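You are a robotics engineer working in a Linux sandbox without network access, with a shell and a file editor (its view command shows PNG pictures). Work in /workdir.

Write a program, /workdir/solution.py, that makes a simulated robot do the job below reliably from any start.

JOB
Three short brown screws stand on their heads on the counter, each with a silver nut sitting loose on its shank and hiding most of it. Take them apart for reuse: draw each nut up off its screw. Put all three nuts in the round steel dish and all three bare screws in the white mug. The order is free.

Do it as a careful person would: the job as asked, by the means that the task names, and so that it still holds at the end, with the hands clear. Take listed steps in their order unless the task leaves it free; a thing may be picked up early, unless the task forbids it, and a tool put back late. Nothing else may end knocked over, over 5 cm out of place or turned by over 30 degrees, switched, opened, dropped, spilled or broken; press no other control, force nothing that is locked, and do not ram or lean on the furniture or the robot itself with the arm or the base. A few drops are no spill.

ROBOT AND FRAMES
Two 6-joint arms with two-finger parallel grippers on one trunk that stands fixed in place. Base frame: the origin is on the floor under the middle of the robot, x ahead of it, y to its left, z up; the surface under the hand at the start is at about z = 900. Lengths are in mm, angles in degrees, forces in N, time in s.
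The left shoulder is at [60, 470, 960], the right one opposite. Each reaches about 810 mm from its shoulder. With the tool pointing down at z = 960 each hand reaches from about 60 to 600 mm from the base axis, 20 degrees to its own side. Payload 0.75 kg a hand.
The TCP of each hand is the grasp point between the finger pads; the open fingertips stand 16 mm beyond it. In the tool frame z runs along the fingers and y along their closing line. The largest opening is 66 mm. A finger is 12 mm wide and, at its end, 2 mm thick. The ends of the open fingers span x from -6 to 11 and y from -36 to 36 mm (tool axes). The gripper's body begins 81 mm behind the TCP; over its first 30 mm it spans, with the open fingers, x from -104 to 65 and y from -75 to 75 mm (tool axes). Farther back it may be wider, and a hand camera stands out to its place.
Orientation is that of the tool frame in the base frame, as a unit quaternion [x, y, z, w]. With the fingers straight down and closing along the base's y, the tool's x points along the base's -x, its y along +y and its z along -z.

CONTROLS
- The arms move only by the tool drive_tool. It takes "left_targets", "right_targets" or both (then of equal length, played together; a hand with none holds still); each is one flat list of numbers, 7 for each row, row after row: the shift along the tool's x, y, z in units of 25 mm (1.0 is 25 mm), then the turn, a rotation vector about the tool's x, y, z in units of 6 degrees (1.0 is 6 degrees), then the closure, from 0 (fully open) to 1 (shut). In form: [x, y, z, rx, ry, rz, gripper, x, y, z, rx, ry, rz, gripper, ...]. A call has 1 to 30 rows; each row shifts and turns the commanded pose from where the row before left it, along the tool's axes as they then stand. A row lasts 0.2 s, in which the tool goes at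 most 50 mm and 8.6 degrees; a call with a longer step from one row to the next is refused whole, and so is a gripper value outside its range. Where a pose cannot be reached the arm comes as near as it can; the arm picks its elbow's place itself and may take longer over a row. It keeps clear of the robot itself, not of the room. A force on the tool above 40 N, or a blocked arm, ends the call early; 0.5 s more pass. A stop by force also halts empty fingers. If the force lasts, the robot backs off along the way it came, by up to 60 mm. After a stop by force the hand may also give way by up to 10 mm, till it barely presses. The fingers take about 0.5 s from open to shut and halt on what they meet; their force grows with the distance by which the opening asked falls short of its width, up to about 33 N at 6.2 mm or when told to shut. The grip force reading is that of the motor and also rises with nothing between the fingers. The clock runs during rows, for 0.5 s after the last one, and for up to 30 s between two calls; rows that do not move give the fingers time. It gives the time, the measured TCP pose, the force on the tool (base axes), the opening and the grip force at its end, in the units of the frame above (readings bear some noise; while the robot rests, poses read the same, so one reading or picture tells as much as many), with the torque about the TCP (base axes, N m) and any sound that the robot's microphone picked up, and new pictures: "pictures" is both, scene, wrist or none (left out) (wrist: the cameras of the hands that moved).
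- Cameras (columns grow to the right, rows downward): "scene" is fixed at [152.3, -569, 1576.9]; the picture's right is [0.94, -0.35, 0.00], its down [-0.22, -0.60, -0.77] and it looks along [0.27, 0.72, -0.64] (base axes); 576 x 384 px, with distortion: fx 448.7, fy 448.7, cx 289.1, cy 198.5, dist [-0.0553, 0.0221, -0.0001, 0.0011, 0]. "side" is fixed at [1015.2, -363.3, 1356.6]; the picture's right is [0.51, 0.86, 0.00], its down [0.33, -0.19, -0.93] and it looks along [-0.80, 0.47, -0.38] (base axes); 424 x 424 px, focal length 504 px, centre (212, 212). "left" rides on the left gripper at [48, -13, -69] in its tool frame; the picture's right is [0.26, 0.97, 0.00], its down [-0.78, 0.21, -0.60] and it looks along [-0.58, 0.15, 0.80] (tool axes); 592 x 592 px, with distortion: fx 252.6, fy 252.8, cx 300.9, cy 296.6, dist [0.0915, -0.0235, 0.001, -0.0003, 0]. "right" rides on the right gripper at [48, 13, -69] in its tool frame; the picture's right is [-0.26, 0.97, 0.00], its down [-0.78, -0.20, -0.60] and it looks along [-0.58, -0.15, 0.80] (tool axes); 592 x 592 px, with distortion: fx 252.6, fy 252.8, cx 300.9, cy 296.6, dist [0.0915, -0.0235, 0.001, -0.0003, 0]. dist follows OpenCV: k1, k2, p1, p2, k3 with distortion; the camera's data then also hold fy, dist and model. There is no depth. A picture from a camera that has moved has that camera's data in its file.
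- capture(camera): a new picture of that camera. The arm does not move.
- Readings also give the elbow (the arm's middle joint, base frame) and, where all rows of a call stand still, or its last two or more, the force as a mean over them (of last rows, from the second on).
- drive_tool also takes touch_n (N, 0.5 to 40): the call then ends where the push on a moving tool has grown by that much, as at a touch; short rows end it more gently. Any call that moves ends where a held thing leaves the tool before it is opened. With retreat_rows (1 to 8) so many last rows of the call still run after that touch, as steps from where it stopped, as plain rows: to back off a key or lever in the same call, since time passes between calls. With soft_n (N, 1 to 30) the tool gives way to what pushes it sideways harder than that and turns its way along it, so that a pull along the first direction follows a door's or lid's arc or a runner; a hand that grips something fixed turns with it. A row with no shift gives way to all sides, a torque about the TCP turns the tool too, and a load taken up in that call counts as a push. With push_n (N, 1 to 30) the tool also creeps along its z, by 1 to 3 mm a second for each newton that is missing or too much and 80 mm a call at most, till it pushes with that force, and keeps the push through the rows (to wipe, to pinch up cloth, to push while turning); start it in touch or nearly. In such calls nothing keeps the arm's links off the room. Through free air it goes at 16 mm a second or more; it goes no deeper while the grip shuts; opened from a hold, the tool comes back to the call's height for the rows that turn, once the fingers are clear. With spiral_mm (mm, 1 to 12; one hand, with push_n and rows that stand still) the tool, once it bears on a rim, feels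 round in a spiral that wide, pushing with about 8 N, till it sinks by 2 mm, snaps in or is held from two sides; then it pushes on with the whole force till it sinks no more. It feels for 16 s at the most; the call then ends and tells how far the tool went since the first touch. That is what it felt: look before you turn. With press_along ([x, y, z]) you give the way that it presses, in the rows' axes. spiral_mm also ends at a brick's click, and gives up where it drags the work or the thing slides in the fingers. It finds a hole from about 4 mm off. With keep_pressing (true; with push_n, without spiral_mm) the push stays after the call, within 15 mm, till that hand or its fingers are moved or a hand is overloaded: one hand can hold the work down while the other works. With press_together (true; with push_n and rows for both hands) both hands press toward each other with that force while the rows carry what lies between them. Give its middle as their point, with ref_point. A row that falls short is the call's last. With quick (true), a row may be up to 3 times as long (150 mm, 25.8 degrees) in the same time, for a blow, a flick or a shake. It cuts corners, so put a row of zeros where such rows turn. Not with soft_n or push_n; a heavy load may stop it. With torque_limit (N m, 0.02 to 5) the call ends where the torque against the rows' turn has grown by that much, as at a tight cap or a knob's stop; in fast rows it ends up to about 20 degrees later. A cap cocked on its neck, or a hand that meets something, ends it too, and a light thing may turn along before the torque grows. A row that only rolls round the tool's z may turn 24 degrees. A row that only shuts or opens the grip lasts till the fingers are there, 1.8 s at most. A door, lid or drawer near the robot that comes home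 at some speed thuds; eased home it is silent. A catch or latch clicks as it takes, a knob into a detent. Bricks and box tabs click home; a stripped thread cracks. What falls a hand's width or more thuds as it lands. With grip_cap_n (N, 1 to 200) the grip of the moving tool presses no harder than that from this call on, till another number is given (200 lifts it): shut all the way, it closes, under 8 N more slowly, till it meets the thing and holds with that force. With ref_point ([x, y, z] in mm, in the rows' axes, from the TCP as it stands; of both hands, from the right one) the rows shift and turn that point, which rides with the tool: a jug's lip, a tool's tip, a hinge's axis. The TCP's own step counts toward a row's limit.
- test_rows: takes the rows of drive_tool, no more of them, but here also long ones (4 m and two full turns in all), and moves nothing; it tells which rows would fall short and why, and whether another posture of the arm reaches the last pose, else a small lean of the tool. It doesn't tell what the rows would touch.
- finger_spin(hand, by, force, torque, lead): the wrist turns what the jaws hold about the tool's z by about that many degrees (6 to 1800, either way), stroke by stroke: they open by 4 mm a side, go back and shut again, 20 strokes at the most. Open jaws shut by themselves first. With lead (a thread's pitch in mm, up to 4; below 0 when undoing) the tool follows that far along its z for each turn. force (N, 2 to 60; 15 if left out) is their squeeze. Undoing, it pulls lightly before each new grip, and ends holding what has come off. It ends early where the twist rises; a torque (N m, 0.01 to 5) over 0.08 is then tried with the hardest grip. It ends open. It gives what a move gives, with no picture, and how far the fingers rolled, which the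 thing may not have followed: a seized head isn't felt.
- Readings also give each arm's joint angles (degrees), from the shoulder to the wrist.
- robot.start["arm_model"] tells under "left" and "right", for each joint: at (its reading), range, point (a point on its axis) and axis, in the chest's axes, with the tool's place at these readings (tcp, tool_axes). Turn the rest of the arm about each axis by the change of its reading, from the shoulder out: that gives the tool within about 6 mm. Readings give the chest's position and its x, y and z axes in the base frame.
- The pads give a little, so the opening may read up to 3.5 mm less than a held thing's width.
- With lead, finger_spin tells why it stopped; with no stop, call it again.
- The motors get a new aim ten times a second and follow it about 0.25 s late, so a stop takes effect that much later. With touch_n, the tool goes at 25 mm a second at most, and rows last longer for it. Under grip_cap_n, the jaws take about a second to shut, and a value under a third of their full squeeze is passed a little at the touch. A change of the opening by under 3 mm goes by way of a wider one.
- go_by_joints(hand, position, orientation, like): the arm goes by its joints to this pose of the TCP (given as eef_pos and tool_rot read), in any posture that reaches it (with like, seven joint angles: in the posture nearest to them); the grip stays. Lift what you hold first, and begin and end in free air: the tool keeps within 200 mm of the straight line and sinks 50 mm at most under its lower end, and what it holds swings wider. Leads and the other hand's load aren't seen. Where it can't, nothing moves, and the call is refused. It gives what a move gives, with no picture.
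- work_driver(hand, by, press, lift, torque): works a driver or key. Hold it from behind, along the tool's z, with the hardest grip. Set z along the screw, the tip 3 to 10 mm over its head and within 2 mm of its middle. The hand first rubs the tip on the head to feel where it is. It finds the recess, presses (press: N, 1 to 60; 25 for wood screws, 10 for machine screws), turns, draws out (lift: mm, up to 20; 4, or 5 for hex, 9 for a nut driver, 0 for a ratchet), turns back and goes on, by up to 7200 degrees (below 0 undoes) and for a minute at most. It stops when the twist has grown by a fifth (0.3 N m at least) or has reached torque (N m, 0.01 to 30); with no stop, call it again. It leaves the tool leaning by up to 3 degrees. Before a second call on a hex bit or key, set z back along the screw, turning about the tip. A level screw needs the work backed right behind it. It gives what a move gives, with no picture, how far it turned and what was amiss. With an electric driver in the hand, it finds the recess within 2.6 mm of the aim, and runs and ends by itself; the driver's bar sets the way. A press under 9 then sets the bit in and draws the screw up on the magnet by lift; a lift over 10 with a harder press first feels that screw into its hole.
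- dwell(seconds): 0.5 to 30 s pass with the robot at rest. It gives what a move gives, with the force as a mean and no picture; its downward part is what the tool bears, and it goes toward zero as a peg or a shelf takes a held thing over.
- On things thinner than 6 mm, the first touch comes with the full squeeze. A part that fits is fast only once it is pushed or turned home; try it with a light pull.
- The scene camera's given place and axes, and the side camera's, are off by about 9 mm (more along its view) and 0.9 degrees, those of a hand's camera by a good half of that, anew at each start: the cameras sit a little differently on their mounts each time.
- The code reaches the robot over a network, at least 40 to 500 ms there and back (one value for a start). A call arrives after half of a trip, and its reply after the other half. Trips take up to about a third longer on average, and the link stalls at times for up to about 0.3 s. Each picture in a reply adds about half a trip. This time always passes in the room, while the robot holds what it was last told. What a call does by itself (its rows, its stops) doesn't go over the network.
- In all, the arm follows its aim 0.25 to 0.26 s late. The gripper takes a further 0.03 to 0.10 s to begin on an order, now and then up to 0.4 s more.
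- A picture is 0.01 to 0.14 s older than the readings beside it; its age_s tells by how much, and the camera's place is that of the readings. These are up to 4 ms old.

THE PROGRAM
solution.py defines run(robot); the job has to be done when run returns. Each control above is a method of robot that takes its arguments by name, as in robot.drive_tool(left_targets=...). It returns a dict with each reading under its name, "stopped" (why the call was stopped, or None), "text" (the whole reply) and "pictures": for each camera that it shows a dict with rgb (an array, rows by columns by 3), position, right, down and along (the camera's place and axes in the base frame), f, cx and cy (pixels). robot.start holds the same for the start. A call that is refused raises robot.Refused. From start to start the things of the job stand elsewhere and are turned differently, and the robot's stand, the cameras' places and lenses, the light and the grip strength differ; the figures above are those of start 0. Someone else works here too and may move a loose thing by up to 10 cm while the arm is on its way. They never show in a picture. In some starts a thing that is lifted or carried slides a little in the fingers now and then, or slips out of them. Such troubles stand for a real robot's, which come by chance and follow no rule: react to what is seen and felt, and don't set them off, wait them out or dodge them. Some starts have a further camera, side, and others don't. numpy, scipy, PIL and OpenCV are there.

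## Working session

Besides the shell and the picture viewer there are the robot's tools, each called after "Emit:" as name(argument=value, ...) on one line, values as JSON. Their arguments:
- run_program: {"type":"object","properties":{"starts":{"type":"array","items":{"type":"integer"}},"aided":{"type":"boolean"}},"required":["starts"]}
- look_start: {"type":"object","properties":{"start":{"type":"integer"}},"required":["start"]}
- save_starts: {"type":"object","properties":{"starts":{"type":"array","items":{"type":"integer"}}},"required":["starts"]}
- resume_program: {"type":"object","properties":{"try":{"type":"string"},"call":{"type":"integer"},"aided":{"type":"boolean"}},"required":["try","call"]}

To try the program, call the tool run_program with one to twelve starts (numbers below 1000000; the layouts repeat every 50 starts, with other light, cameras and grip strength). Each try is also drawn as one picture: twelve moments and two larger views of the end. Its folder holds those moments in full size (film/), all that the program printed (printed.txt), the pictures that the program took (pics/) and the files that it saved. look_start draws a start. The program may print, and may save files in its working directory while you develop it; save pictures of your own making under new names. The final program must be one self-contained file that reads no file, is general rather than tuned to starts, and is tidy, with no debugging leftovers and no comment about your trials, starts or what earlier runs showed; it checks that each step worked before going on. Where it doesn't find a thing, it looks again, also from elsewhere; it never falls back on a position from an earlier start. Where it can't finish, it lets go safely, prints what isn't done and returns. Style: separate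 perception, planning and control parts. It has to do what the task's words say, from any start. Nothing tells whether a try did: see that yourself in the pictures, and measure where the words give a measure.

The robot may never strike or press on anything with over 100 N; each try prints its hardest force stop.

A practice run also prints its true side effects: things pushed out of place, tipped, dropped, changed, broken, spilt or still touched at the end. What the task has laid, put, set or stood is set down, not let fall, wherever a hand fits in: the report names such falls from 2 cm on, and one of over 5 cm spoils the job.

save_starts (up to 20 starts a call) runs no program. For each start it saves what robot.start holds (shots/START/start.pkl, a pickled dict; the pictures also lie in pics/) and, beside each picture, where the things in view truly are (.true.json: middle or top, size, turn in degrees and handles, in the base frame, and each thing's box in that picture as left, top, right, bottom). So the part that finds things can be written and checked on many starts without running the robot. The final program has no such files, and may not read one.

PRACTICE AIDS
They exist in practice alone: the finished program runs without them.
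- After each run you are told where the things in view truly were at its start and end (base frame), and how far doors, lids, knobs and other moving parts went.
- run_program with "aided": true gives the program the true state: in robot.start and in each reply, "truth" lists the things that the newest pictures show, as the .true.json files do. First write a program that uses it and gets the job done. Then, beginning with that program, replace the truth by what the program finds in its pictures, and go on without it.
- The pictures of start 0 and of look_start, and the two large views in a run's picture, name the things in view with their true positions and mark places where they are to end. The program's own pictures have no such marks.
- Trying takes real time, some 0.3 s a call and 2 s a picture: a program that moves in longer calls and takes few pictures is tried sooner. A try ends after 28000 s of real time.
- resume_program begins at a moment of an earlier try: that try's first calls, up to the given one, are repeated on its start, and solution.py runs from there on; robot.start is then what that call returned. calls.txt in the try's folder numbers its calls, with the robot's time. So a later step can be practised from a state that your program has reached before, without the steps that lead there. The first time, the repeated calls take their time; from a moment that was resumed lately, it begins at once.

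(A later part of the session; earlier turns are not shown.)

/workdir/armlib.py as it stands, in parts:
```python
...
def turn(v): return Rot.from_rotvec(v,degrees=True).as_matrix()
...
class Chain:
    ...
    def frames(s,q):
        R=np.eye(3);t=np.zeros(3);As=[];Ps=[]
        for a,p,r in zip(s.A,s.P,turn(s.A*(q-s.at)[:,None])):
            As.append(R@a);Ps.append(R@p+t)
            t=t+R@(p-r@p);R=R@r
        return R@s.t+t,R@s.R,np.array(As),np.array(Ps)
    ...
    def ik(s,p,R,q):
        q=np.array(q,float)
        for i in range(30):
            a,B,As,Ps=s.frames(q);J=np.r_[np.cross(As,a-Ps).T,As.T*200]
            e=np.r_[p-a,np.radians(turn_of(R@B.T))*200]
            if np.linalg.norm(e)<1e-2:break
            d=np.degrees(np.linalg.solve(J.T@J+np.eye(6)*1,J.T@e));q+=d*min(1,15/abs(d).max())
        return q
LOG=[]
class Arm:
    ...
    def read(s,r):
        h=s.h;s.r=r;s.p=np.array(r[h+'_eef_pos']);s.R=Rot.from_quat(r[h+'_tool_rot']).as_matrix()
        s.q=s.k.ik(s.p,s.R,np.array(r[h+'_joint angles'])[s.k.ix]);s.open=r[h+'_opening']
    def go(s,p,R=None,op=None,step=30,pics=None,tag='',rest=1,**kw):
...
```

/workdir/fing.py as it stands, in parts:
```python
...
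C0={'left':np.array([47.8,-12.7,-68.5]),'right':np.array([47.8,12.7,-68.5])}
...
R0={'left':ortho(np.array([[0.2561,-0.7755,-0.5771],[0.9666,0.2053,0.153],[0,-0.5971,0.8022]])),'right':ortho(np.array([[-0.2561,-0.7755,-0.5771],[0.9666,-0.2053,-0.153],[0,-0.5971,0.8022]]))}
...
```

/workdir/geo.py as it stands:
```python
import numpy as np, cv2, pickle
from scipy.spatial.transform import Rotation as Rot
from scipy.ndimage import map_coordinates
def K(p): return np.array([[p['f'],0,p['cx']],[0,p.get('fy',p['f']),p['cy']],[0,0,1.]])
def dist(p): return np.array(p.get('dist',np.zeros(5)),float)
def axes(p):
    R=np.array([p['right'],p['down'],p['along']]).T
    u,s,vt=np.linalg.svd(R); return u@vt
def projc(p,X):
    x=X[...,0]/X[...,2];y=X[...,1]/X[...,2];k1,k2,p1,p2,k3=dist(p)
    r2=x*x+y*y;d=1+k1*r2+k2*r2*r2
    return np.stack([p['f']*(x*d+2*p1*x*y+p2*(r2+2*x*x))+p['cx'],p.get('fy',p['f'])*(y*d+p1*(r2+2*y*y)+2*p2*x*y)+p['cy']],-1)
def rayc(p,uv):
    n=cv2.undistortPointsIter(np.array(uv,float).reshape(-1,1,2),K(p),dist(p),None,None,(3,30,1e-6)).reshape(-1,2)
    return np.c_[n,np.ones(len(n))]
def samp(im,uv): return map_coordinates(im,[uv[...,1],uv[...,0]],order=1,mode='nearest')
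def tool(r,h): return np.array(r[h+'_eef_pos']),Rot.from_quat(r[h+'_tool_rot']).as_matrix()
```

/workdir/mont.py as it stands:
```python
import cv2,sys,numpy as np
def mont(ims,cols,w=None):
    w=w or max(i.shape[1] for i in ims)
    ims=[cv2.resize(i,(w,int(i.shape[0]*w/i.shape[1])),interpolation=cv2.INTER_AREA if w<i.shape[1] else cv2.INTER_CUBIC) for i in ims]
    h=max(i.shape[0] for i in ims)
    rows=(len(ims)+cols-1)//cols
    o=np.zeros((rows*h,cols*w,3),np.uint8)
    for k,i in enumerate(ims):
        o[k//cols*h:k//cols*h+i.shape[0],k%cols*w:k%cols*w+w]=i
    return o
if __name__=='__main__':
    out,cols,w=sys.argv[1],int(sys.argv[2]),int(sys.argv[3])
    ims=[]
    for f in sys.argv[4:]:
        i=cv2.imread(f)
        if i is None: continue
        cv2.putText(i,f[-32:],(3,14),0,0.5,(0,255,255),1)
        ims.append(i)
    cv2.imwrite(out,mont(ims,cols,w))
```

Emit:
run_program(starts=[0,1,6], aided=true)

```text
start 0: the program ran to its end; ended at 145 s after 68 calls; force stops 0; side effects: none; picture: runs/003_start0/film.png
truly, at the start (base frame, mm): nut middle [490.0, -210.0, 910.0], turned -90.0 degrees; steel parts dish middle [504.0, 87.0, 921.0], turned -76.0 degrees; tube screw middle [490.0, -210.0, 911.0], turned -90.0 degrees; enamel mug middle [424.0, -82.0, 940.0], turned -25.0 degrees; nut middle [360.0, -200.0, 910.0], turned -90.0 degrees; tube screw middle [360.0, -200.0, 911.0], turned -90.0 degrees; nut middle [450.0, 210.0, 910.0], turned -90.0 degrees; tube screw middle [450.0, 210.0, 911.0], turned -90.0 degrees
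truly, at the end (base frame, mm): nut middle [490.0, -210.0, 910.0], turned -90.0 degrees; steel parts dish middle [504.0, 87.0, 921.0], turned -76.0 degrees; tube screw middle [490.0, -210.0, 911.0], turned -90.0 degrees; enamel mug middle [424.0, -82.0, 940.0], turned -25.0 degrees; nut middle [360.0, -200.0, 910.0], turned -90.0 degrees; tube screw middle [360.0, -200.0, 911.0], turned -90.0 degrees; nut middle [450.0, 210.0, 910.0], turned -90.0 degrees; tube screw middle [450.0, 210.0, 911.0], turned -90.0 degrees
fine t 122.6 [ 430.  200. 1025.] err [ 0.4  1.2 -0.2] dq [ 0.02  0.12 -0.15 -0.39  0.3  -0.12] w [0.12 0.7  0.52 0.05 0.26 0.06] F [14.0, -9.9, 6.6] op 66.0 0.0 
left fine t 124.1 [ 430.  200. 1040.] err [-0.4  0.   0.2] dq [ 0.12 -0.01 -0.03 -0.21  0.12  0.09] w [0.12 0.7  0.51 0.1  0.23 0.06] F [-3.0, 3.2, -8.6] op 66.0 0.1 
left fine t 125.4 [ 430.  200. 1037.] err [ 0.2 -0.4 -0.9] dq [ 0.02 -0.12  0.36  0.02 -0.49  0.11] w [0.12 0.7  0.42 0.1  0.11 0.06] F [14.1, -11.5, 7.5] op 66.0 0.1 
left fine t 126.7 [ 433.  200. 1037.] err [0.1 0.  1.5] dq [-0.05 -0.28  0.15  0.09 -0.27  0.05] w [0.12 0.77 0.46 0.1  0.17 0.06] F [-17.5, 11.0, -8.0] op 66.0 0.0 
left fine t 127.9 [ 433.  203. 1037.] err [-0.6  0.5  0.9] dq [-0.08  0.17 -0.44  0.16  0.69 -0.09] w [0.12 0.77 0.46 0.1  0.17 0.06] F [12.4, -10.3, 6.1] op 66.0 0.0 
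left fine t 129.2 [ 430.  203. 1037.] err [ 1.1 -0.4 -6.4] dq [-0.05  0.48  0.49  0.01 -0.61 -0.06] w [0.13 0.77 0.46 0.1  0.05 0.08] F [18.9, -13.3, 7.1] op 66.0 0.0 
left fine t 130.4 [ 430.  200. 1037.] err [ 1.7 -0.3  2. ] dq [-0.15  0.14 -0.6   0.13  0.16 -0.16] w [0.13 0.77 0.31 0.1  0.05 0.08] F [-1.8, 1.6, -8.8] op 66.0 0.1 
left fine t 131.7 [ 430.  200. 1040.] err [-0.4 -1.  -0.1] dq [ 0.2   0.01  0.01 -0.15 -0.08  0.28] w [0.13 0.77 0.31 0.1  0.05 0.08] F [5.4, -2.8, -5.0] op 66.0 0.0 
left fine t 133.0 [ 431.  201. 1039.] err [-0.9 -0.4  1.7] dq [ 0.05 -0.32  0.17  0.13 -0.14 -0.07] w [0.14 0.77 0.26 0.07 0.05 0.06] F [7.5, -6.2, -0.8] op 66.0 0.0 
left fine t 134.6 [ 431.  201. 1019.] err [-0.4  1.6  2. ] dq [-0.07 -0.33  0.12 -0.15  0.14 -0.2 ] w [0.14 0.77 0.26 0.05 0.05 0.06] F [2.8, -2.1, 6.2] op 66.0 0.1 
left fine t 136.4 [ 451.  201. 1019.] err [ 0.8  0.6 -0.6] dq [-0.13 -0.13  0.33  0.03 -0.45 -0.14] w [0.14 0.77 0.35 0.05 0.16 0.06] F [-17.9, 12.0, -7.3] op 66.0 0.1 
left fine t 138.2 [ 451.  221. 1019.] err [ 0.5 -1.5 -3.9] dq [ 0.13  0.84 -0.55 -0.01  0.44  0.11] w [0.14 0.98 0.48 0.05 0.27 0.06] F [18.3, -13.0, 5.2] op 66.0 0.0 
left fine t 139.9 [ 431.  221. 1019.] err [-0.6  0.6 -0.8] dq [-0.09 -0.12  0.33  0.15 -0.14  0.  ] w [0.16 0.98 0.48 0.05 0.27 0.06] F [18.5, -11.4, 5.2] op 66.0 0.1 
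left fine t 141.8 [ 431.  201. 1019.] err [0.6 0.1 2.8] dq [-0.04  0.01 -0.55 -0.04  0.43  0.17] w [0.16 0.98 0.35 0.05 0.16 0.06] F [-14.9, 11.4, -8.6] op 66.0 0.1 
left  t 145.1 [ 280.  330. 1165.] err [-2.6  2.4  1.2] dq [-0.11 -1.15  0.8  -0.04 -0.58 -0.35] w [0.16 0.98 0.35 0.05 0.16 0.06] F [1.6, -1.4, -7.3] op 66.0 0.1

start 1: the program ran to its end; ended at 135 s after 68 calls; force stops 0; side effects: none; picture: runs/003_start1/film.png
truly, at the start (base frame, mm): nut middle [490.0, -160.0, 910.0], turned -90.0 degrees; steel parts dish middle [522.0, 90.0, 921.0], turned -63.0 degrees; tube screw middle [490.0, -160.0, 911.0], turned -90.0 degrees; enamel mug middle [528.0, -77.0, 940.0], turned -3.0 degrees; nut middle [360.0, -150.0, 910.0], turned -90.0 degrees; tube screw middle [360.0, -150.0, 911.0], turned -90.0 degrees; nut middle [450.0, 260.0, 910.0], turned -90.0 degrees; tube screw middle [450.0, 260.0, 911.0], turned -90.0 degrees; kettle lid middle [378.0, -705.0, 1037.0], turned 180.0 degrees; stove kettle middle [395.0, -705.0, 1012.0], turned 180.0 degrees; lid middle [490.0, -555.0, 1110.0], turned -90.0 degrees; water bottle middle [490.0, -555.0, 1006.0], turned -90.0 degrees
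truly, at the end (base frame, mm): nut middle [490.0, -160.0, 910.0], turned -90.0 degrees; steel parts dish middle [522.0, 90.0, 921.0], turned -63.0 degrees; tube screw middle [490.0, -160.0, 911.0], turned -90.0 degrees; enamel mug middle [528.0, -77.0, 940.0], turned -3.0 degrees; nut middle [360.0, -150.0, 910.0], turned -90.0 degrees; tube screw middle [360.0, -150.0, 911.0], turned -90.0 degrees; nut middle [450.0, 260.0, 910.0], turned -90.0 degrees; tube screw middle [450.0, 260.0, 911.0], turned -90.0 degrees
 [ 430.  200. 1025.] err [ 0.7 -0.8 -0.3] dq [ 0.    0.11 -0.12  0.07 -0.15 -0.13] w [0.15 0.93 0.35 0.11 0.05 0.13] F [16.2, -11.6, 6.1] op 65.9 0.0 
left fine t 113.3 [ 430.  200. 1040.] err [0.2 0.4 0.2] dq [ 0.04  0.05 -0.12 -0.21  0.15  0.48] w [0.15 0.93 0.32 0.11 0.05 0.13] F [4.4, -3.0, -3.5] op 65.9 0.1 
left fine t 114.7 [ 430.  200. 1037.] err [-0.2 -0.3 -1.4] dq [-0.02  0.04  0.21  0.15 -0.18  0.08] w [0.15 0.93 0.27 0.07 0.05 0.15] F [19.3, -14.2, 7.2] op 65.9 0.1 
left fine t 116.0 [ 433.  200. 1037.] err [ 0.2  0.6 -0.2] dq [-0.01 -0.1   0.19 -0.15 -0.16 -0.15] w [0.15 0.93 0.32 0.05 0.09 0.15] F [-17.3, 11.1, -9.8] op 65.9 0.0 
left fine t 117.4 [ 433.  203. 1037.] err [ 0.7 -0.6 -0.3] dq [ 0.06  0.24 -0.31 -0.11  0.11  0.03] w [0.15 0.93 0.32 0.05 0.09 0.15] F [15.3, -11.6, 3.0] op 65.9 0.0 
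left fine t 118.8 [ 430.  203. 1037.] err [-0.6  0.1 -0.7] dq [-0.03 -0.08  0.25  0.15 -0.11 -0.15] w [0.16 0.93 0.32 0.05 0.09 0.15] F [19.8, -13.4, 6.0] op 65.9 0.0 
left fine t 120.1 [ 430.  200. 1037.] err [-0.4 -0.2  2.4] dq [ 0.07 -0.1  -0.3  -0.04  0.3  -0.2 ] w [0.16 0.96 0.24 0.05 0.05 0.15] F [-16.6, 13.4, -8.8] op 65.9 0.0 
left fine t 121.4 [ 430.  200. 1040.] err [ 0.2  0.6 -0.9] dq [-0.09  0.03  0.13  0.04 -0.05 -0.11] w [0.13 0.96 0.24 0.05 0.05 0.15] F [-17.6, 12.5, -9.1] op 65.9 0.0 
left fine t 122.7 [ 431.  201. 1039.] err [ 0.4 -0.7  0.3] dq [ 0.02  0.26 -0.45  0.04  0.3   0.12] w [0.13 0.96 0.24 0.05 0.05 0.15] F [-18.3, 12.6, -9.0] op 65.9 0.1 
left fine t 124.4 [ 431.  201. 1019.] err [ 0.7 -0.4 -0.3] dq [ 0.01  0.09 -0.09 -0.04 -0.11  0.1 ] w [0.13 0.98 0.26 0.05 0.05 0.15] F [19.1, -14.0, 6.2] op 65.9 0.0 
left fine t 126.2 [ 451.  201. 1019.] err [-0.5  1.8 -0.1] dq [-0.15 -0.33  0.54  0.   -0.21  0.06] w [0.13 1.06 0.4  0.05 0.1  0.15] F [-18.8, 12.2, -8.7] op 65.9 0.1 
left fine t 128.1 [ 451.  221. 1019.] err [-0.3 -0.2 -0.5] dq [ 0.06 -0.12  0.28 -0.03 -0.27  0.15] w [0.13 1.03 0.33 0.05 0.05 0.15] F [20.1, -13.1, 5.5] op 65.9 0.0 
left fine t 129.9 [ 431.  221. 1019.] err [ 0.5 -0.4  1.5] dq [ 0.07  0.07 -0.39 -0.15  0.25 -0.19] w [0.12 1.03 0.33 0.05 0.05 0.2 ] F [15.6, -10.5, 1.4] op 65.9 0.0 
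left fine t 131.7 [ 431.  201. 1019.] err [-1.   0.1 -0.9] dq [ 0.02 -0.22  0.5   0.11 -0.33  0.11] w [0.12 1.09 0.46 0.05 0.13 0.2 ] F [-16.2, 12.5, -8.7] op 65.9 0.1 
left  t 135.3 [ 280.  330. 1165.] err [-2.1  1.4  3.2] dq [-0.05 -0.88  0.16  0.06 -0.26 -0.03] w [0.12 1.09 0.46 0.05 0.13 0.2 ] F [2.7, -2.9, -6.6] op 65.9 0.1

start 6: the program crashed; ended at 126 s after 65 calls; force stops 0; side effects: none; picture: runs/003_start6/film.png
truly, at the start (base frame, mm): nut middle [440.0, -160.0, 910.0], turned -90.0 degrees; steel parts dish middle [306.0, 120.0, 921.0], turned -81.0 degrees; tube screw middle [440.0, -160.0, 911.0], turned -90.0 degrees; enamel mug middle [423.0, -61.0, 940.0], turned 97.0 degrees; nut middle [310.0, -150.0, 910.0], turned -90.0 degrees; tube screw middle [310.0, -150.0, 911.0], turned -90.0 degrees; nut middle [400.0, 260.0, 910.0], turned -90.0 degrees; tube screw middle [400.0, 260.0, 911.0], turned -90.0 degrees
truly, at the end (base frame, mm): nut middle [440.0, -160.0, 910.0], turned -90.0 degrees; steel parts dish middle [306.0, 120.0, 921.0], turned -81.0 degrees; tube screw middle [440.0, -160.0, 911.0], turned -90.0 degrees; enamel mug middle [423.0, -61.0, 940.0], turned 97.0 degrees; nut middle [310.0, -150.0, 910.0], turned -90.0 degrees; tube screw middle [310.0, -150.0, 911.0], turned -90.0 degrees; nut middle [400.0, 260.0, 910.0], turned -90.0 degrees; tube screw middle [400.0, 260.0, 911.0], turned -90.0 degrees; lid middle [440.0, -555.0, 1110.0], turned -90.0 degrees; water bottle middle [440.0, -555.0, 1006.0], turned -90.0 degrees; kettle lid middle [328.0, -705.0, 1037.0], turned 180.0 degrees; stove kettle middle [345.0, -705.0, 1012.0], turned 180.0 degrees
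0.7  0.4  0.2  0.2  0.15] F [-6.1, 7.4, -9.3] op 66.1 0.0 
left fine t 117.4 [ 430.  200. 1037.] err [ -95.9 -138.5  116.6] dq [ 19.1  -32.98  48.18   2.8  -24.08  48.94] w [0.15 0.7  0.4  0.2  0.2  0.15] F [4.1, -6.8, 7.5] op 66.1 0.0 
left fine t 118.6 [ 433.  200. 1037.] err [ -98.7 -137.7  117.8] dq [ 19.14 -32.26  46.11   3.16 -23.01  48.66] w [0.15 0.7  0.4  0.2  0.2  0.15] F [-0.6, -1.6, 3.4] op 66.1 0.1 
left fine t 119.8 [ 433.  203. 1037.] err [ -97.7 -139.9  118. ] dq [ 19.16 -32.19  46.11   3.56 -23.17  48.38] w [0.15 0.7  0.4  0.2  0.2  0.15] F [3.2, -6.3, 10.2] op 66.1 0.0 
left fine t 120.8 [ 430.  203. 1037.] err [ -93.5 -140.2  115.5] dq [ 18.65 -32.64  47.94   4.15 -24.11  47.53] w [0.15 0.7  0.4  0.2  0.2  0.15] F [4.5, -6.1, 10.1] op 66.1 0.1 
left fine t 121.8 [ 430.  200. 1037.] err [ -93.3 -136.8  116.1] dq [ 18.19 -31.87  46.     4.5  -23.19  46.88] w [0.15 0.7  0.4  0.2  0.2  0.15] F [9.5, -12.9, 16.2] op 66.1 0.0 
left fine t 122.8 [ 430.  200. 1040.] err [ -91.9 -137.5  109.5] dq [ 17.92 -30.95  45.55   5.08 -23.22  46.28] w [0.15 0.7  0.4  0.2  0.2  0.15] F [-0.3, -0.4, 2.2] op 66.1 0.1 
left fine t 123.8 [ 431.  201. 1039.] err [ -91.2 -138.8  108.6] dq [ 17.85 -31.65  47.32   5.36 -23.95  45.86] w [0.15 0.7  0.4  0.2  0.2  0.15] F [6.2, -11.0, 12.6] op 66.1 0.1 
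left fine t 124.8 [ 431.  201. 1019.] err [ -89.9 -139.2  124.1] dq [ 17.59 -35.09  51.58   5.85 -24.05  45.2 ] w [0.15 0.7  0.4  0.2  0.2  0.15] F [-6.2, 6.0, -7.5] op 66.1 0.0 
left fine t 125.9 [ 451.  201. 1019.] err [-109.2 -137.4  128.4] dq [ 18.65 -33.15  44.93   6.38 -20.08  46.19] w [0.15 0.7  0.4  0.2  0.2  0.15] F [7.8, -11.3, 13.9] op 66.1 0.1 
Traceback (most recent call last):
  File "solution.py", line 82, in run
    p=p+d;a.go(p,R,step=8,tag='fine',pics='wrist' if np.linalg.norm(d)>10 else None)
          ~~~~^^^^^^^^^^^^^^^^^^^^^^^^^^^^^^^^^^^^^^^^^^^^^^^^^^^^^^^^^^^^^^^^^^^^^^
  File "solution.py", line 56, in go
    q0=s.q;r=s.robot.drive_tool(**kw);s.read(r)
             ~~~~~~~~~~~~~~~~~~^^^^^^
Refused: targets must be a list of 7 to 210 entries
```

```bash
cd /workdir; ls runs; ls -la runs/*/log.pkl; df -h .
```

```text
002_start0
003_start0
003_start1
003_start6
-rw-r--r-- 1 agent agent 11529658 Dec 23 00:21 runs/002_start0/log.pkl
-rw-r--r-- 1 agent agent 57470735 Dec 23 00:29 runs/003_start0/log.pkl
-rw-r--r-- 1 agent agent 57485347 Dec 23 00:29 runs/003_start1/log.pkl
Filesystem      Size  Used Avail Use% Mounted on
/dev/vda        252G  1.7G   80G   3% /
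```

```bash
cd /workdir; grep -n "left" runs/003_start6/printed.txt | head -19 | sed 's/w \[[^]]*\]//' | cut -c1-200
```

```text
1:left  t 3.0 [ 280.  330. 1165.] err [ 0.1  2.1 -0.9] dq [-0.5  -0.12  0.3   0.13  0.02 -0.22]  F [9.5, -8.0, 11.4] op 66.1 0.0 
36:left big t 75.2 [ 300.  250. 1100.] err [-0.9  0.7  0.6] dq [ 0.08  0.06 -0.18 -0.11  0.52  0.06]  F [-1.8, 3.9, 3.1] op 66.1 0.0 
37:left big t 77.6 [ 300.  250. 1040.] err [-0.3 -2.1  0.3] dq [ 0.06 -0.12  0.08  0.41 -0.48  0.08]  F [1.0, -1.9, 6.0] op 66.1 0.0 
38:left big t 80.0 [ 420.  280. 1040.] err [ 1.4 -0.7  0.7] dq [-0.    0.31 -0.55 -0.    0.24 -0.42]  F [-14.5, 6.3, -7.5] op 66.1 0.0 
39:left big t 82.3 [ 520.  250. 1040.] err [ 1.2 -0.5 -0.4] dq [ 0.01  0.15 -0.18 -0.05 -0.19  0.02]  F [-24.5, 11.3, -10.3] op 66.1 0.1 
40:left big t 84.7 [ 520.  250. 1040.] err [-2.   0.5 -0.5] dq [-0.14  0.05  0.02  0.47  0.59 -0.02]  F [-1.8, 1.3, -2.3] op 66.1 0.1 
41:left big t 87.2 [ 450.  150. 1040.] err [ 2.7 -0.4 -3.7] dq [ 0.26  0.55 -0.22 -1.07 -0.3   0.27]  F [-16.6, 14.6, -9.7] op 66.1 0.0 
42:left big t 91.0 [ 450.  150. 1040.] err [-0.2 -1.3 -2. ] dq [-0.05  0.49 -0.46  0.45  0.33  0.09]  F [-3.1, 3.2, -9.4] op 66.1 0.0 
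43:left big t 93.9 [ 450.  150. 1120.] err [-9.8 10.3  1.2] dq [-0.15  0.13 -2.41 -0.16  1.25 -0.39]  F [-3.1, 2.8, -4.7] op 66.1 0.0 
44:left big t 96.4 [ 500.   50. 1060.] err [ -4.5   3.4 -12.2] dq [ 0.17  0.36  0.96 -0.34  0.06  0.18]  F [-3.4, 2.7, 3.3] op 66.1 0.1 
45:left big t 98.9 [ 400.  -30. 1060.] err [ 1.9 -2.8 10.5] dq [ -0.06  16.95 -35.64   0.2   19.84  -0.  ]  F [-6.4, 9.8, -5.1] op 66.1 0.1 
46:left big t 101.4 [ 400.  -30. 1060.] err [ 2.7 -4.8  0.1] dq [ 0.15 -6.85 14.41 -0.32 -5.55 -0.91]  F [-1.4, 3.5, 2.6] op 66.1 0.1 
47:left big t 103.6 [ 320.   30. 1060.] err [ 17.2 -20.4 -17.2] dq [ -0.37  -4.41  13.92  -0.34 -10.69  -0.19]  F [-5.3, 10.5, -9.2] op 66.1 0.0 
48:left big t 106.3 [ 320.   30. 1060.] err [ -2.1 -11.1  -9.5] dq [ 0.63 -4.87 13.17  0.64 -5.67  2.27]  F [-8.0, 15.2, -18.1] op 66.1 0.0 
49:left big t 110.2 [ 280.  130. 1120.] err [ 49.2 -67.   37.2] dq [ -0.71 -20.65  43.36   0.37 -31.66  -2.14]  F [4.3, -7.7, 8.2] op 66.1 0.1 stopped in row 14 (left hand): the arm was blocked; the c
50:left fine t 111.1 [ 430.  200. 1040.] err [-100.8 -137.   117.3] dq [ 20.26 -31.94  45.53   0.46 -22.56  51.82]  F [3.4, -7.6, 8.7] op 66.1 0.0 
51:left fine t 112.1 [ 430.  200. 1025.] err [-100.  -139.6  132.2] dq [ 20.27 -34.57  48.14   0.7  -23.25  51.87]  F [7.3, -11.0, 11.6] op 66.1 0.0 
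52:left fine t 113.2 [ 430.  200. 1025.] err [ -98.8 -142.   124.2] dq [ 20.25 -34.47  49.91   0.86 -23.8   51.61]  F [2.6, -5.1, 2.1] op 66.1 0.1 
53:left fine t 114.2 [ 430.  200. 1040.] err [ -99.4 -138.9  117.5] dq [ 19.89 -31.91  45.53   1.53 -23.22  50.78]  F [7.0, -11.4, 14.9] op 66.1 0.2 
```

View /workdir/runs/003_start6/film.png

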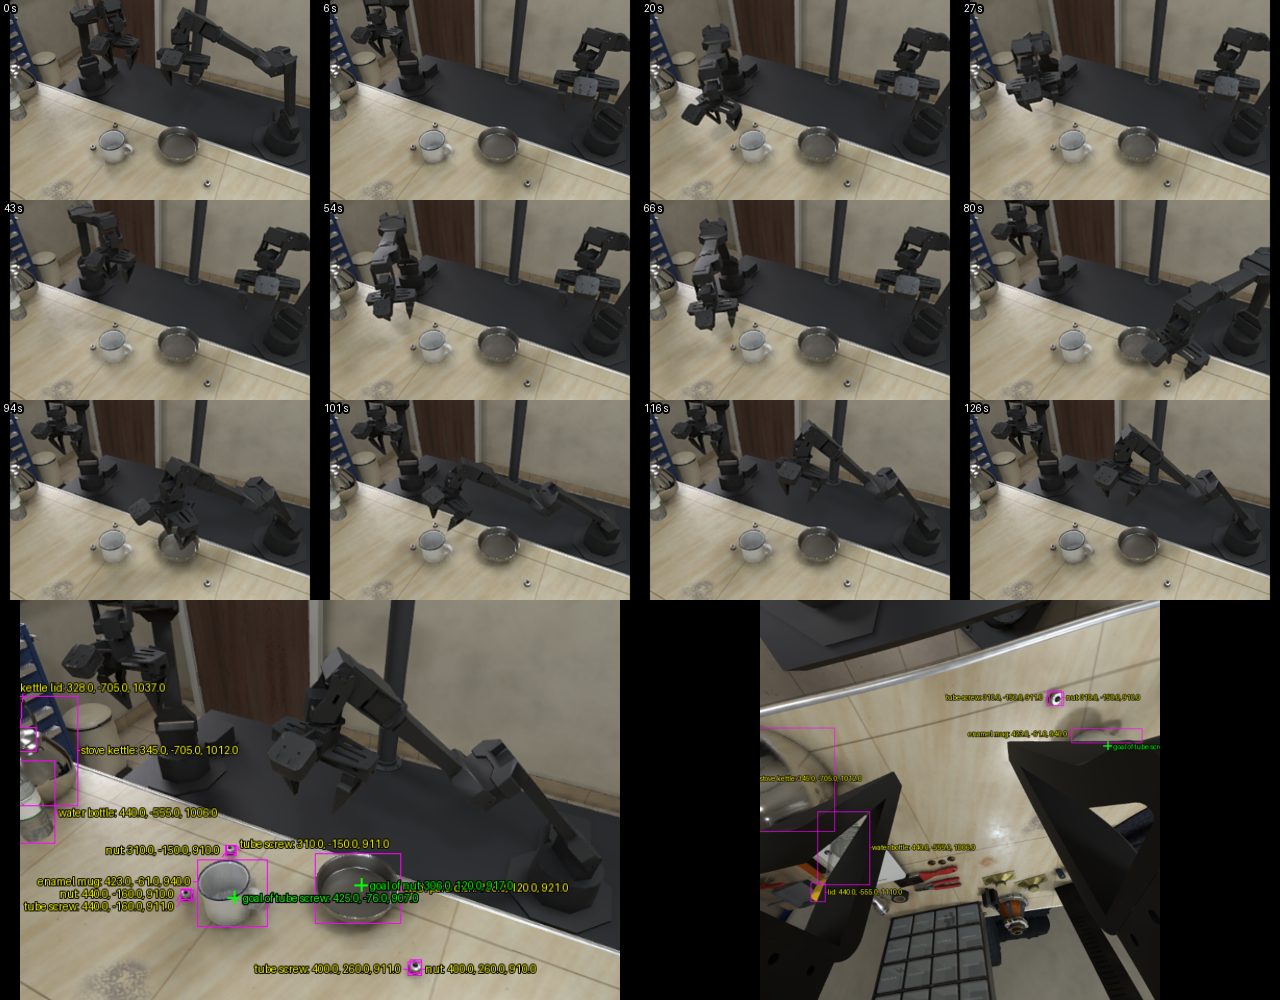

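```bash
cd /workdir; grep -h "stopped" runs/003_start6/printed.txt | sed 's/.*stopped/stopped/'
cat > ba.py <<'E'
from geo import *
from armlib import Chain,turn,turn_of
import sys
from fing import C0,R0
from scipy.optimize import least_squares
from scipy.sparse import lil_matrix
np.set_printoptions(precision=2,suppress=True,linewidth=200)
n=int(sys.argv[1]);start,LOG=pickle.load(open(f'runs/003_start{n}/log.pkl','rb'));mount=pickle.load(open('mount.pkl','rb'))
V=[]
for h,tag,p,R,r in LOG:
    if h in r['pictures']:
        pic=r['pictures'][h];e=mount[(n,h)];Rt=axes(pic)@R0[h].T;pt=np.array(r[h+'_eef_pos'])
        V.append(dict(h=h,tag=tag,pic=pic,Rt=Rt,pt=pt,c=C0[h]+e[:3],Rc=turn(e[3:])@R0[h],r=r,x=np.zeros(6)))
def cam(v,x):
    R=turn(x[3:])@v['Rt'];return v['pt']+x[:3]+R@v['c'],R@v['Rc']
def proj(v,x,P):
    c,R=cam(v,x);X=(P-c)@R;u=projc(v['pic'],X);bad=(X[...,2]<0.5*np.linalg.norm(X,axis=-1));u[bad]=-1000;return u
if __name__=='__main__':
  from mont import mont
  T={}
  for l in LOG:
    for t in l[4]['truth']:T[(t['name'],tuple(t['centre']))]=t
  ims=[]
  G=np.stack(np.meshgrid(np.arange(700,200,-2.),np.arange(450,-450,-2.),[900.],indexing='ij'),-1)[:,:,0]
  for v in V[:2]+V[2:16:2]+V[27:41:2]:
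    u=proj(v,v['x'],G).astype('f4');im=cv2.remap(v['pic']['rgb'][...,::-1].copy(),u[...,0],u[...,1],1)
    for (nm,c) in T:
        if nm=='nut':cv2.circle(im,(int((450-c[1])/2),int((700-c[0])/2)),5,(0,0,255),1)
    ims.append(im)
  cv2.imwrite('v/a.png',mont(ims,4))
E
python3 ba.py 1
```

```text
stopped in row 14 (left hand): the arm was blocked; the commanded pose is now the measured one
```

View /workdir/v/a.png

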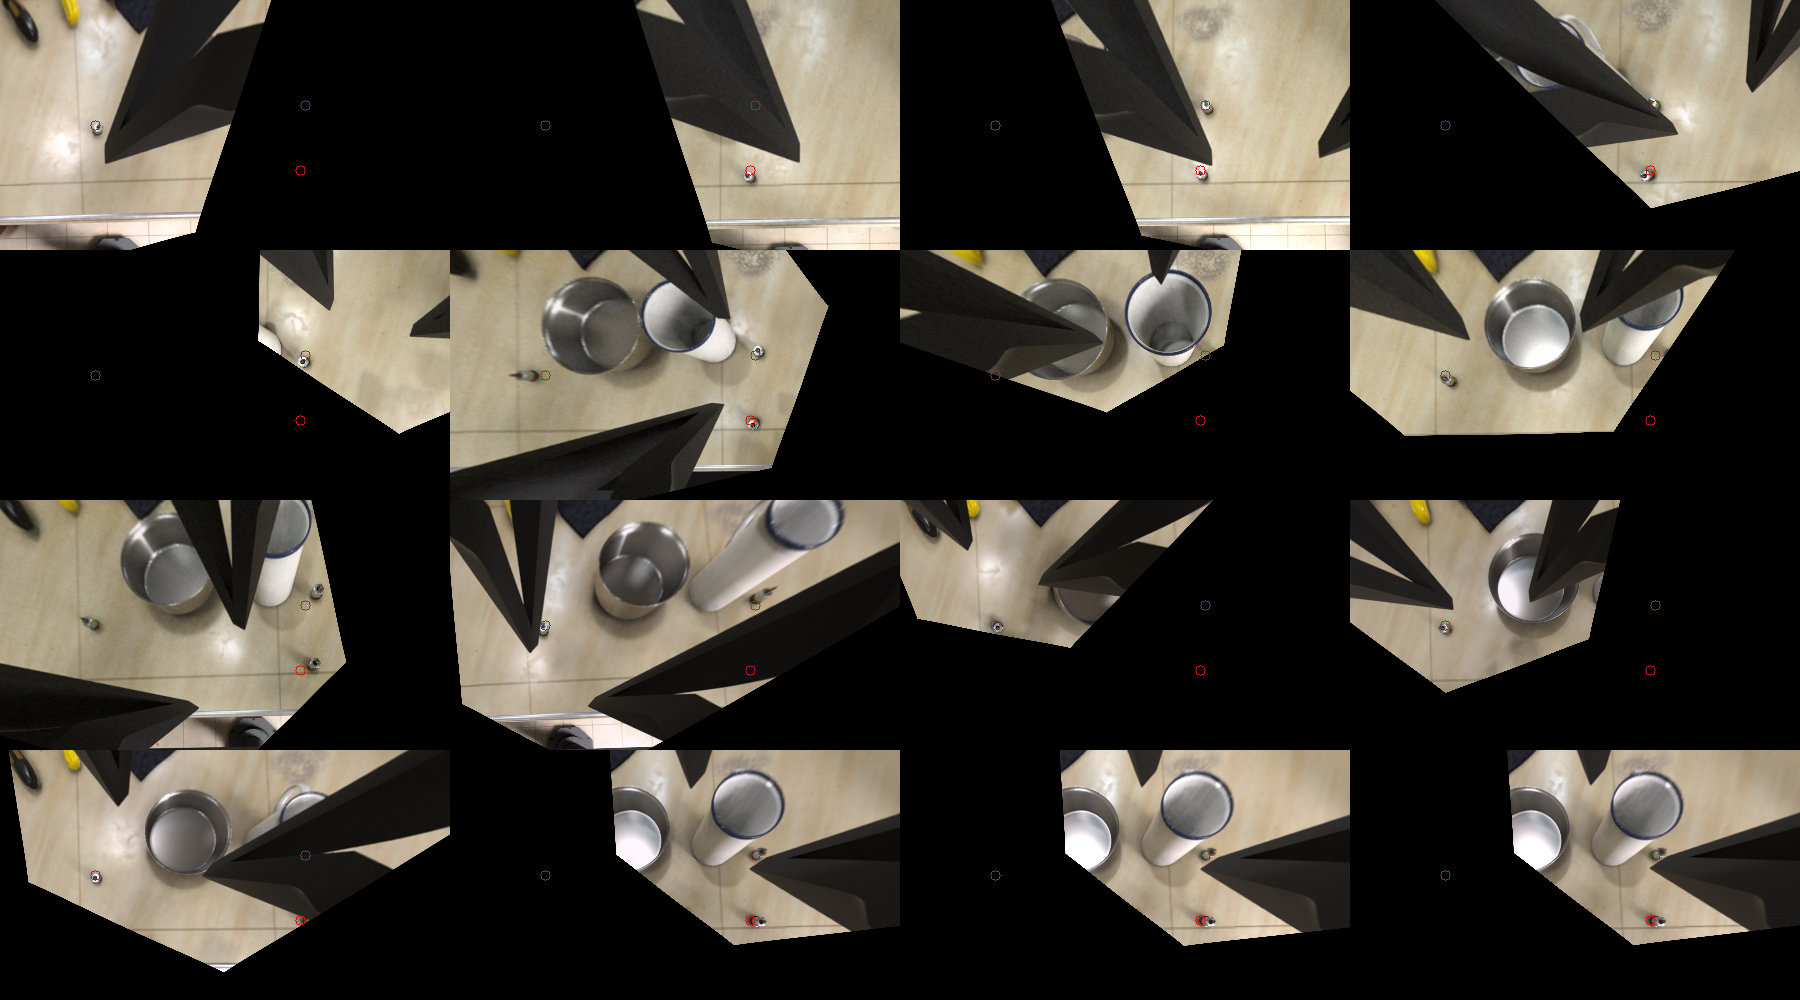

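```bash
cd /workdir; cat > ba2.py <<'E'
from ba import *
import itertools,os
sift=cv2.SIFT_create(contrastThreshold=0.02)
for v in V:
    rgb=v['pic']['rgb'];g=cv2.cvtColor(rgb,cv2.COLOR_RGB2GRAY);v['g']=g
for h in ('left','right'):
    m=np.percentile([v['g'] for v in V if v['h']==h],85,axis=0)
    P=[]
    M=np.full((592,592),255,np.uint8);v=[v for v in V if v['h']==h][0]
    for s in (-1,1):
        P=np.array([[x,s*y,18.8-d] for d in np.linspace(0,70,10) for x in (-1.5-.37*d,8.5+.25*d) for y in (33,35+.44*d)]);X=(P-v['c'])@v['Rc'];X=X[X[:,2]>.45*np.linalg.norm(X,axis=1)]
        cv2.fillConvexPoly(M,cv2.convexHull(projc(v['pic'],X).astype('i4')),0)
    M=cv2.erode(M,np.ones((15,15)))
    for v in V:
        if v['h']==h:
            k,d=sift.detectAndCompute(v['g'],M);v['k']=np.array([a.pt for a in k])-0.25;v['d']=d;v['ray']=rayc(v['pic'],v['k'])
bf=cv2.BFMatcher();par={}
def find(a):
    while par.setdefault(a,a)!=a:a=par[a]
    return a
for i,j in itertools.combinations(range(len(V)),2):
    a,b=V[i],V[j];ms=[m[0] for m in bf.knnMatch(a['d'],b['d'],2) if m[0].distance<.75*m[1].distance]
    if len(ms)<12:continue
    A=a['ray'][[m.queryIdx for m in ms]];B=b['ray'][[m.trainIdx for m in ms]]
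    E,ok=cv2.findEssentialMat(A[:,:2].copy(),B[:,:2].copy(),np.eye(3),cv2.RANSAC,.999,.004)
    if ok is None or ok.sum()<12:continue
    for m,o in zip(ms,ok.ravel()):
        if o:par[find((i,m.queryIdx))]=find((j,m.trainIdx))
tr={}
for a in list(par):tr.setdefault(find(a),[]).append(a)
P=[];O=[]
for t in tr.values():
    if len(t)<3 or len({a[0] for a in t})<len(t):continue
    H=np.zeros((3,3));b=np.zeros(3);ds=[]
    for i,k in t:
        c,R=cam(V[i],V[i]['x']);d=R@V[i]['ray'][k];d/=np.linalg.norm(d);Q=np.eye(3)-np.outer(d,d);H+=Q;b+=Q@c;ds.append(d)
    if (np.array(ds)@np.array(ds).T).min()>np.cos(.12):continue
    p=np.linalg.solve(H,b)
    if max(np.linalg.norm(proj(V[i],V[i]['x'],p[None])[0]-V[i]['k'][k]) for i,k in t)>25:continue
    for i,k in t:O.append((i,len(P),*V[i]['k'][k]))
    P.append(p)
P=np.array(P);O=np.array(O);vi=O[:,0].astype(int);pi=O[:,1].astype(int);print(len(P),len(O),np.bincount(vi))
import scipy.sparse as sp,scipy.sparse.linalg as spl
X=np.zeros((len(V),6));N=6*len(V)
def F(X,P):
    o=np.zeros((len(O),2))
    for i,v in enumerate(V):o[vi==i]=proj(v,X[i],P[pi[vi==i]])
    return (o-O[:,2:]).ravel()
pri=np.tile([1/5,1/5,1/5,1/4,1/4,1/4],len(V))**2*.25
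for it in range(30):
    f=F(X,P);rows=[];cols=[];vals=[];r=np.arange(len(f))
    for k in range(6):vals.append((F(X+np.eye(6)[k]*1e-4,P)-f)/1e-4);rows.append(r);cols.append(np.repeat(vi*6+k,2))
    for k in range(3):vals.append((F(X,P+np.eye(3)[k]*1e-4)-f)/1e-4);rows.append(r);cols.append(np.repeat(N+pi*3+k,2))
    J=sp.csr_matrix((np.concatenate(vals),(np.concatenate(rows),np.concatenate(cols))),shape=(len(f),N+P.size));w=1/(1+(f/max(.5,8*.7**it))**2)
    H=J.T@sp.diags(w)@J+sp.diags(np.r_[pri,np.full(P.size,1e-5)]);b=-J.T@(w*f);b[:N]-=pri*X.ravel()
    d=spl.spsolve(H.tocsc(),b);X+=d[:N].reshape(-1,6);P+=d[N:].reshape(-1,3)
print('res',np.median(abs(f)))
from scipy.optimize import least_squares
cnt=np.bincount(vi,w[::2]*w[1::2]>.3,len(V))
K_={h:Chain(start,h) for h in ('left','right')}
def feats(v):
    k=K_[v['h']];q=k.ik(v['pt'],v['Rt'],np.array(v['r'][v['h']+'_joint angles'])[k.ix]);p,R,As,Ps=k.frames(q)
    J=np.r_[np.radians(np.cross(As,p-Ps).T),As.T]
    masses=[((Ps[1]+Ps[2])/2,.8,1),((Ps[2]+Ps[4])/2,.7,2),(Ps[4]*.55+p*.45,.7,4)]
    tau=np.array([sum(np.cross(c-Ps[j],[0,0,-9.8e-3*m])@As[j] for c,m,l in masses if l>=j) for j in range(6)])
    return J,tau,q
FT=[feats(v) for v in V];good=[i for i in range(len(V)) if cnt[i]>25]
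for model in ('toolrot','off','off+flex'):
    A=[];b=[];W=np.array([1,1,1,4,4,4])
    for i in good:
        v=V[i];J,tau,q=FT[i];G=np.eye(6);G[:3,3:]=np.radians(np.cross(np.eye(3),v['pt']-[400,0,1000]).T)
        B={'toolrot':np.kron(np.eye(2),v['Rt']),'off':J,'off+flex':np.c_[J,J*tau]}[model];Z=B*0
        A.append(np.c_[G,B,Z]*W[:,None] if v['h']=='left' else np.c_[G,Z,B]*W[:,None]);b.append(X[i]*W)
    A=np.vstack(A);b=np.concatenate(b);s=np.linalg.solve(A.T@A+np.eye(A.shape[1])*.05,A.T@b);rs=((b-A@s).reshape(-1,6)/W)
    print(model,'rms',rs.std(0),'\n gauge',s[:6],'\n',s[6:].reshape(2,-1))
if len(sys.argv)>2:
  for i,r in zip(good,rs):print(V[i]['h'][0],V[i]['tag'],V[i]['pt'].round(),int(cnt[i]),X[i].round(1),r.round(1))
E
time python3 ba2.py 1 v; python3 ba2.py 0
```

```text
439 3261 [ 19  40  78  45  60  75  57  73  26  30  10  12  28  62  21  85  85  89  94  95 100  82  80  85  74  81  29 100  69  53   9  18  17  89  84  58  54  57  58  61 101 101  96  86  98  84  97  92  80
  84]
res 0.17111795829433163
toolrot rms [2.12 2.12 1.2  0.41 0.12 0.36] 
 gauge [-0.4  -5.01 10.52 -1.54  0.8  -0.24] 
 [[ 2.92  0.7   3.36 -1.54 -0.4   1.81]
 [-1.86  1.87 17.32 -0.77 -1.43  0.6 ]]
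off rms [1.78 1.35 1.04 0.2  0.21 0.11] 
 gauge [-7.03 -7.61  0.58 -1.18  1.28 -0.33] 
 [[-0.08 -0.54 -0.14 -1.66 -0.19 -1.82]
 [ 0.23  0.59  0.5  -1.34 -2.73  0.1 ]]
off+flex rms [1.7  1.08 0.89 0.16 0.21 0.12] 
 gauge [-4.72 -9.05 -2.13 -1.56  1.2  -0.46] 
 [[ 0.09 -1.95 -2.4  -1.94  0.8  -1.56  0.    0.17  0.66  9.17 -2.28  0.  ]
 [ 0.34  0.22 -0.89 -1.06 -2.72  0.25  0.    0.03  0.49 -4.63  1.23  0.  ]]
r big [ 300. -250. 1101.] 56 [ 3.4 -5.   3.6 -1.  -0.8 -0.4] [ 0.6 -3.9  1.9  0.2  0.   0.1]
r big [ 300. -249. 1038.] 34 [-3.5 -5.2  1.3 -0.9  0.  -0.1] [-4.3 -1.8 -0.4  0.2  0.8  0.2]
r big [ 421. -281. 1040.] 44 [ 3.9 -5.4 -3.2 -1.4 -0.4 -0.2] [ 2.7  0.2 -2.4  0.3  0.5  0.1]
r big [ 520. -250. 1040.] 56 [ 5.4 -5.8 -4.7 -1.3 -0.2 -0.5] [ 3.2 -0.  -0.1  0.5  0.6  0.1]
r big [ 520. -249. 1038.] 40 [ 7.6 -8.4 -2.7 -1.8 -0.9 -0.6] [ 5.5 -2.7  2.  -0.  -0.1 -0. ]
r big [ 452. -150. 1036.] 54 [ 3.9 -5.2 -4.6 -1.2 -1.  -0.3] [ 2.  -1.6  1.3  0.1 -0.1  0.2]
r big [ 336.   -8. 1058.] 37 [-0.   2.  -5.9 -0.2 -0.5 -0.9] [-1.5  0.5 -0.   0.2  0.   0. ]
r big [ 331.  -53. 1132.] 68 [ 2.8  3.6 -3.  -0.3 -0.6 -1.1] [-0.4 -0.3  0.  -0.  -0.1 -0. ]
r fine [ 331.  -53. 1132.] 71 [ 2.8  3.4 -3.1 -0.3 -0.6 -1.1] [-0.5 -0.5 -0.  -0.  -0.1 -0. ]
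r fine [ 331.  -53. 1132.] 69 [ 3.1  3.8 -2.7 -0.3 -0.6 -1.2] [-0.2 -0.1  0.3 -0.  -0.1 -0. ]
r fine [ 331.  -53. 1132.] 81 [ 2.6  3.5 -3.1 -0.3 -0.6 -1.1] [-0.6 -0.4 -0.1  0.  -0.1 -0. ]
r fine [ 331.  -53. 1132.] 70 [ 2.9  3.9 -3.1 -0.4 -0.6 -1.1] [-0.4  0.1 -0.1 -0.  -0.1 -0. ]
r fine [ 332.  -50. 1128.] 71 [ 2.5  3.8 -3.5 -0.3 -0.6 -1.1] [-0.7  0.  -0.2 -0.  -0.2 -0. ]
r fine [ 338.  -54. 1131.] 60 [ 1.9  4.7 -3.8 -0.3 -0.4 -1.2] [-1.1  0.7 -0.5 -0.  -0.1 -0.1]
r fine [ 339.  -54. 1129.] 58 [ 2.   5.4 -3.7 -0.5 -0.4 -1.4] [-1.   1.5 -0.2 -0.1 -0.1 -0.2]
r fine [ 340.  -55. 1128.] 63 [ 1.9  4.6 -3.6 -0.3 -0.4 -1.3] [-0.9  0.7 -0.3 -0.  -0.1 -0.1]
r fine [ 342.  -56. 1127.] 54 [ 1.5  5.4 -4.  -0.4 -0.4 -1.3] [-1.3  1.5 -0.6 -0.1 -0.1 -0.1]
r fine [ 342.  -56. 1126.] 65 [ 1.3  5.  -3.8 -0.4 -0.3 -1.3] [-1.5  1.1 -0.3 -0.1 -0.1 -0.1]
l big [ 300.  249. 1040.] 79 [ 0.1  1.1  4.6 -0.6 -0.5 -2.4] [ 0.1  1.4  1.9  0.2  0.3 -0.1]
l big [ 420.  281. 1040.] 51 [-4.3 -0.5 -0.   0.2 -0.3 -1.9] [-2.8  0.6  0.5  0.3  0.   0.2]
l big [ 521.  248. 1039.] 36 [-1.6 -2.4 -1.7  0.1  0.  -1.4] [ 0.4 -0.   0.7  0.1 -0.   0.3]
l big [ 439.  160. 1121.] 58 [-1.   0.8  3.1 -0.7 -0.2 -0.8] [ 0.2  0.2  0.5 -0.   0.2  0.2]
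l big [ 498.   54. 1051.] 60 [-1.  -4.   3.5 -0.5 -0.7 -1.1] [-0.4 -0.8  0.2 -0.1  0.2  0.1]
l big [ 437.   -0. 1051.] 46 [-1.5 -3.5  6.1 -0.8 -1.1 -1.7] [-1.2 -0.1  0.2 -0.2  0.  -0.2]
l big [ 436.   -1. 1054.] 37 [-2.4 -2.3  6.8 -0.9 -1.  -1.6] [-2.1  1.   0.7 -0.2  0.1 -0.1]
l big [ 436.   -0. 1054.] 44 [-2.2 -3.1  6.6 -0.8 -1.1 -1.6] [-1.8  0.3  0.6 -0.1 -0.  -0.1]
l big [ 436.   -0. 1055.] 44 [-1.1 -3.8  5.1 -0.9 -1.1 -1.6] [-0.7 -0.3 -1.  -0.3 -0.  -0.1]
l big [ 436.    1. 1055.] 49 [-1.  -4.8  4.6 -0.9 -1.2 -1.6] [-0.5 -1.3 -1.5 -0.2 -0.1 -0.1]
l fine [ 411.  182. 1039.] 78 [ 0.9 -0.5  2.4 -0.5 -0.4 -2.1] [ 1.4  0.3  0.5 -0.3  0.2 -0.1]
l fine [ 430.  201. 1032.] 83 [ 0.2 -1.5  0.9 -0.3 -0.4 -2.1] [ 1.3  0.4 -0.4 -0.   0.  -0.1]
l fine [ 430.  200. 1040.] 72 [-0.2 -1.   0.4 -0.3 -0.4 -2. ] [ 1.   0.5 -0.9  0.  -0.1 -0.1]
l fine [ 431.  199. 1025.] 68 [-0.1 -1.5  1.8 -0.3 -0.3 -2.2] [ 1.1  0.6  0.5 -0.1  0.1 -0.1]
l fine [ 430.  200. 1040.] 68 [-0.2 -1.   0.5 -0.3 -0.4 -2. ] [ 0.9  0.6 -0.8 -0.  -0.1 -0. ]
l fine [ 432.  201. 1019.] 73 [-0.4 -1.8  1.4 -0.3 -0.3 -2.2] [ 0.8  0.6  0.2  0.   0.  -0.1]
l fine [ 450.  203. 1019.] 79 [-1.6 -1.9  0.3 -0.2 -0.4 -2.1] [-0.2  0.6 -0.3  0.  -0.1 -0. ]
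l fine [ 451.  221. 1018.] 67 [-1.4 -2.7 -0.7 -0.1 -0.4 -2. ] [ 0.  -0.2 -1.   0.1 -0.1  0.1]
l fine [ 432.  221. 1020.] 57 [ 0.3 -2.4 -0.6 -0.2 -0.4 -2.2] [ 1.6 -0.2 -1.3  0.  -0.1 -0. ]
l fine [ 430.  201. 1018.] 73 [-0.3 -1.9  1.6 -0.3 -0.3 -2.2] [ 0.9  0.5  0.4 -0.   0.1 -0.1]
486 3307 [ 27  58  95  54  95 116  80 109  37  31  22  19  17  67  20  88  91  82  80  90  93  81  82  81  72  79  47  98  67  42  13  12  17  88  83  45  51  73  50  37  81  85  90  88  91  86  81  64  75
  77]
res 0.14687924751626724
toolrot rms [1.33 1.44 2.16 0.53 0.78 0.28] 
 gauge [ 0.11 -1.04  0.65 -0.04 -0.08  0.17] 
 [[ 0.32  0.17  0.49  2.43 -0.66  1.32]
 [-0.79  1.46  1.06 -0.63 -1.8   1.81]]
off rms [1.32 1.26 1.93 0.25 0.3  0.09] 
 gauge [-8.15  1.   -2.67  0.16  0.95 -0.  ] 
 [[-1.15 -0.12 -0.2   1.9  -1.75 -2.17]
 [-0.35 -0.66  0.39 -0.64 -2.49  1.21]]
off+flex rms [1.32 0.97 1.57 0.24 0.28 0.1 ] 
 gauge [-5.72 -1.15 -4.53 -0.08  0.97 -0.1 ] 
 [[-1.04 -2.19  0.25  1.71 -1.54 -1.98  0.    0.23  0.03  0.32  1.2   0.  ]
 [-0.07 -1.24 -1.56 -0.45 -2.53  1.41  0.    0.07  0.67  1.67  1.51  0.  ]]
real	4m38.164s
user	4m10.888s
sys	0m1.952s
```

```bash
cd /workdir; ls runs/003_start6/pics | grep png | tr '\n' ' ' | cut -c1-900; python3 mont.py v/a.png 3 592 $(ls runs/003_start6/pics/*right.png | sed -n '8p;11p;12p') $(ls runs/003_start0/pics/*left.png | sed -n '8p;10p;12p')
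```

```text
000_left.png 000_right.png 000_scene.png 000_side.png 001_left.png 001_scene.png 002_right.png 002_scene.png 003_right.png 004_right.png 005_right.png 007_right.png 008_right.png 009_right.png 011_right.png 012_right.png 014_right.png 015_right.png 016_right.png 018_right.png 019_right.png 020_right.png 022_right.png 023_right.png 026_right.png 027_right.png 028_right.png 038_right.png 039_right.png 040_right.png 042_right.png 043_right.png 046_left.png 047_left.png 048_left.png 050_left.png 051_left.png 052_left.png 054_left.png 055_left.png 057_left.png 058_left.png 059_left.png 061_left.png 062_left.png 063_left.png 065_left.png 066_left.png 068_left.png 069_left.png 070_left.png 080_left.png 081_left.png 
```

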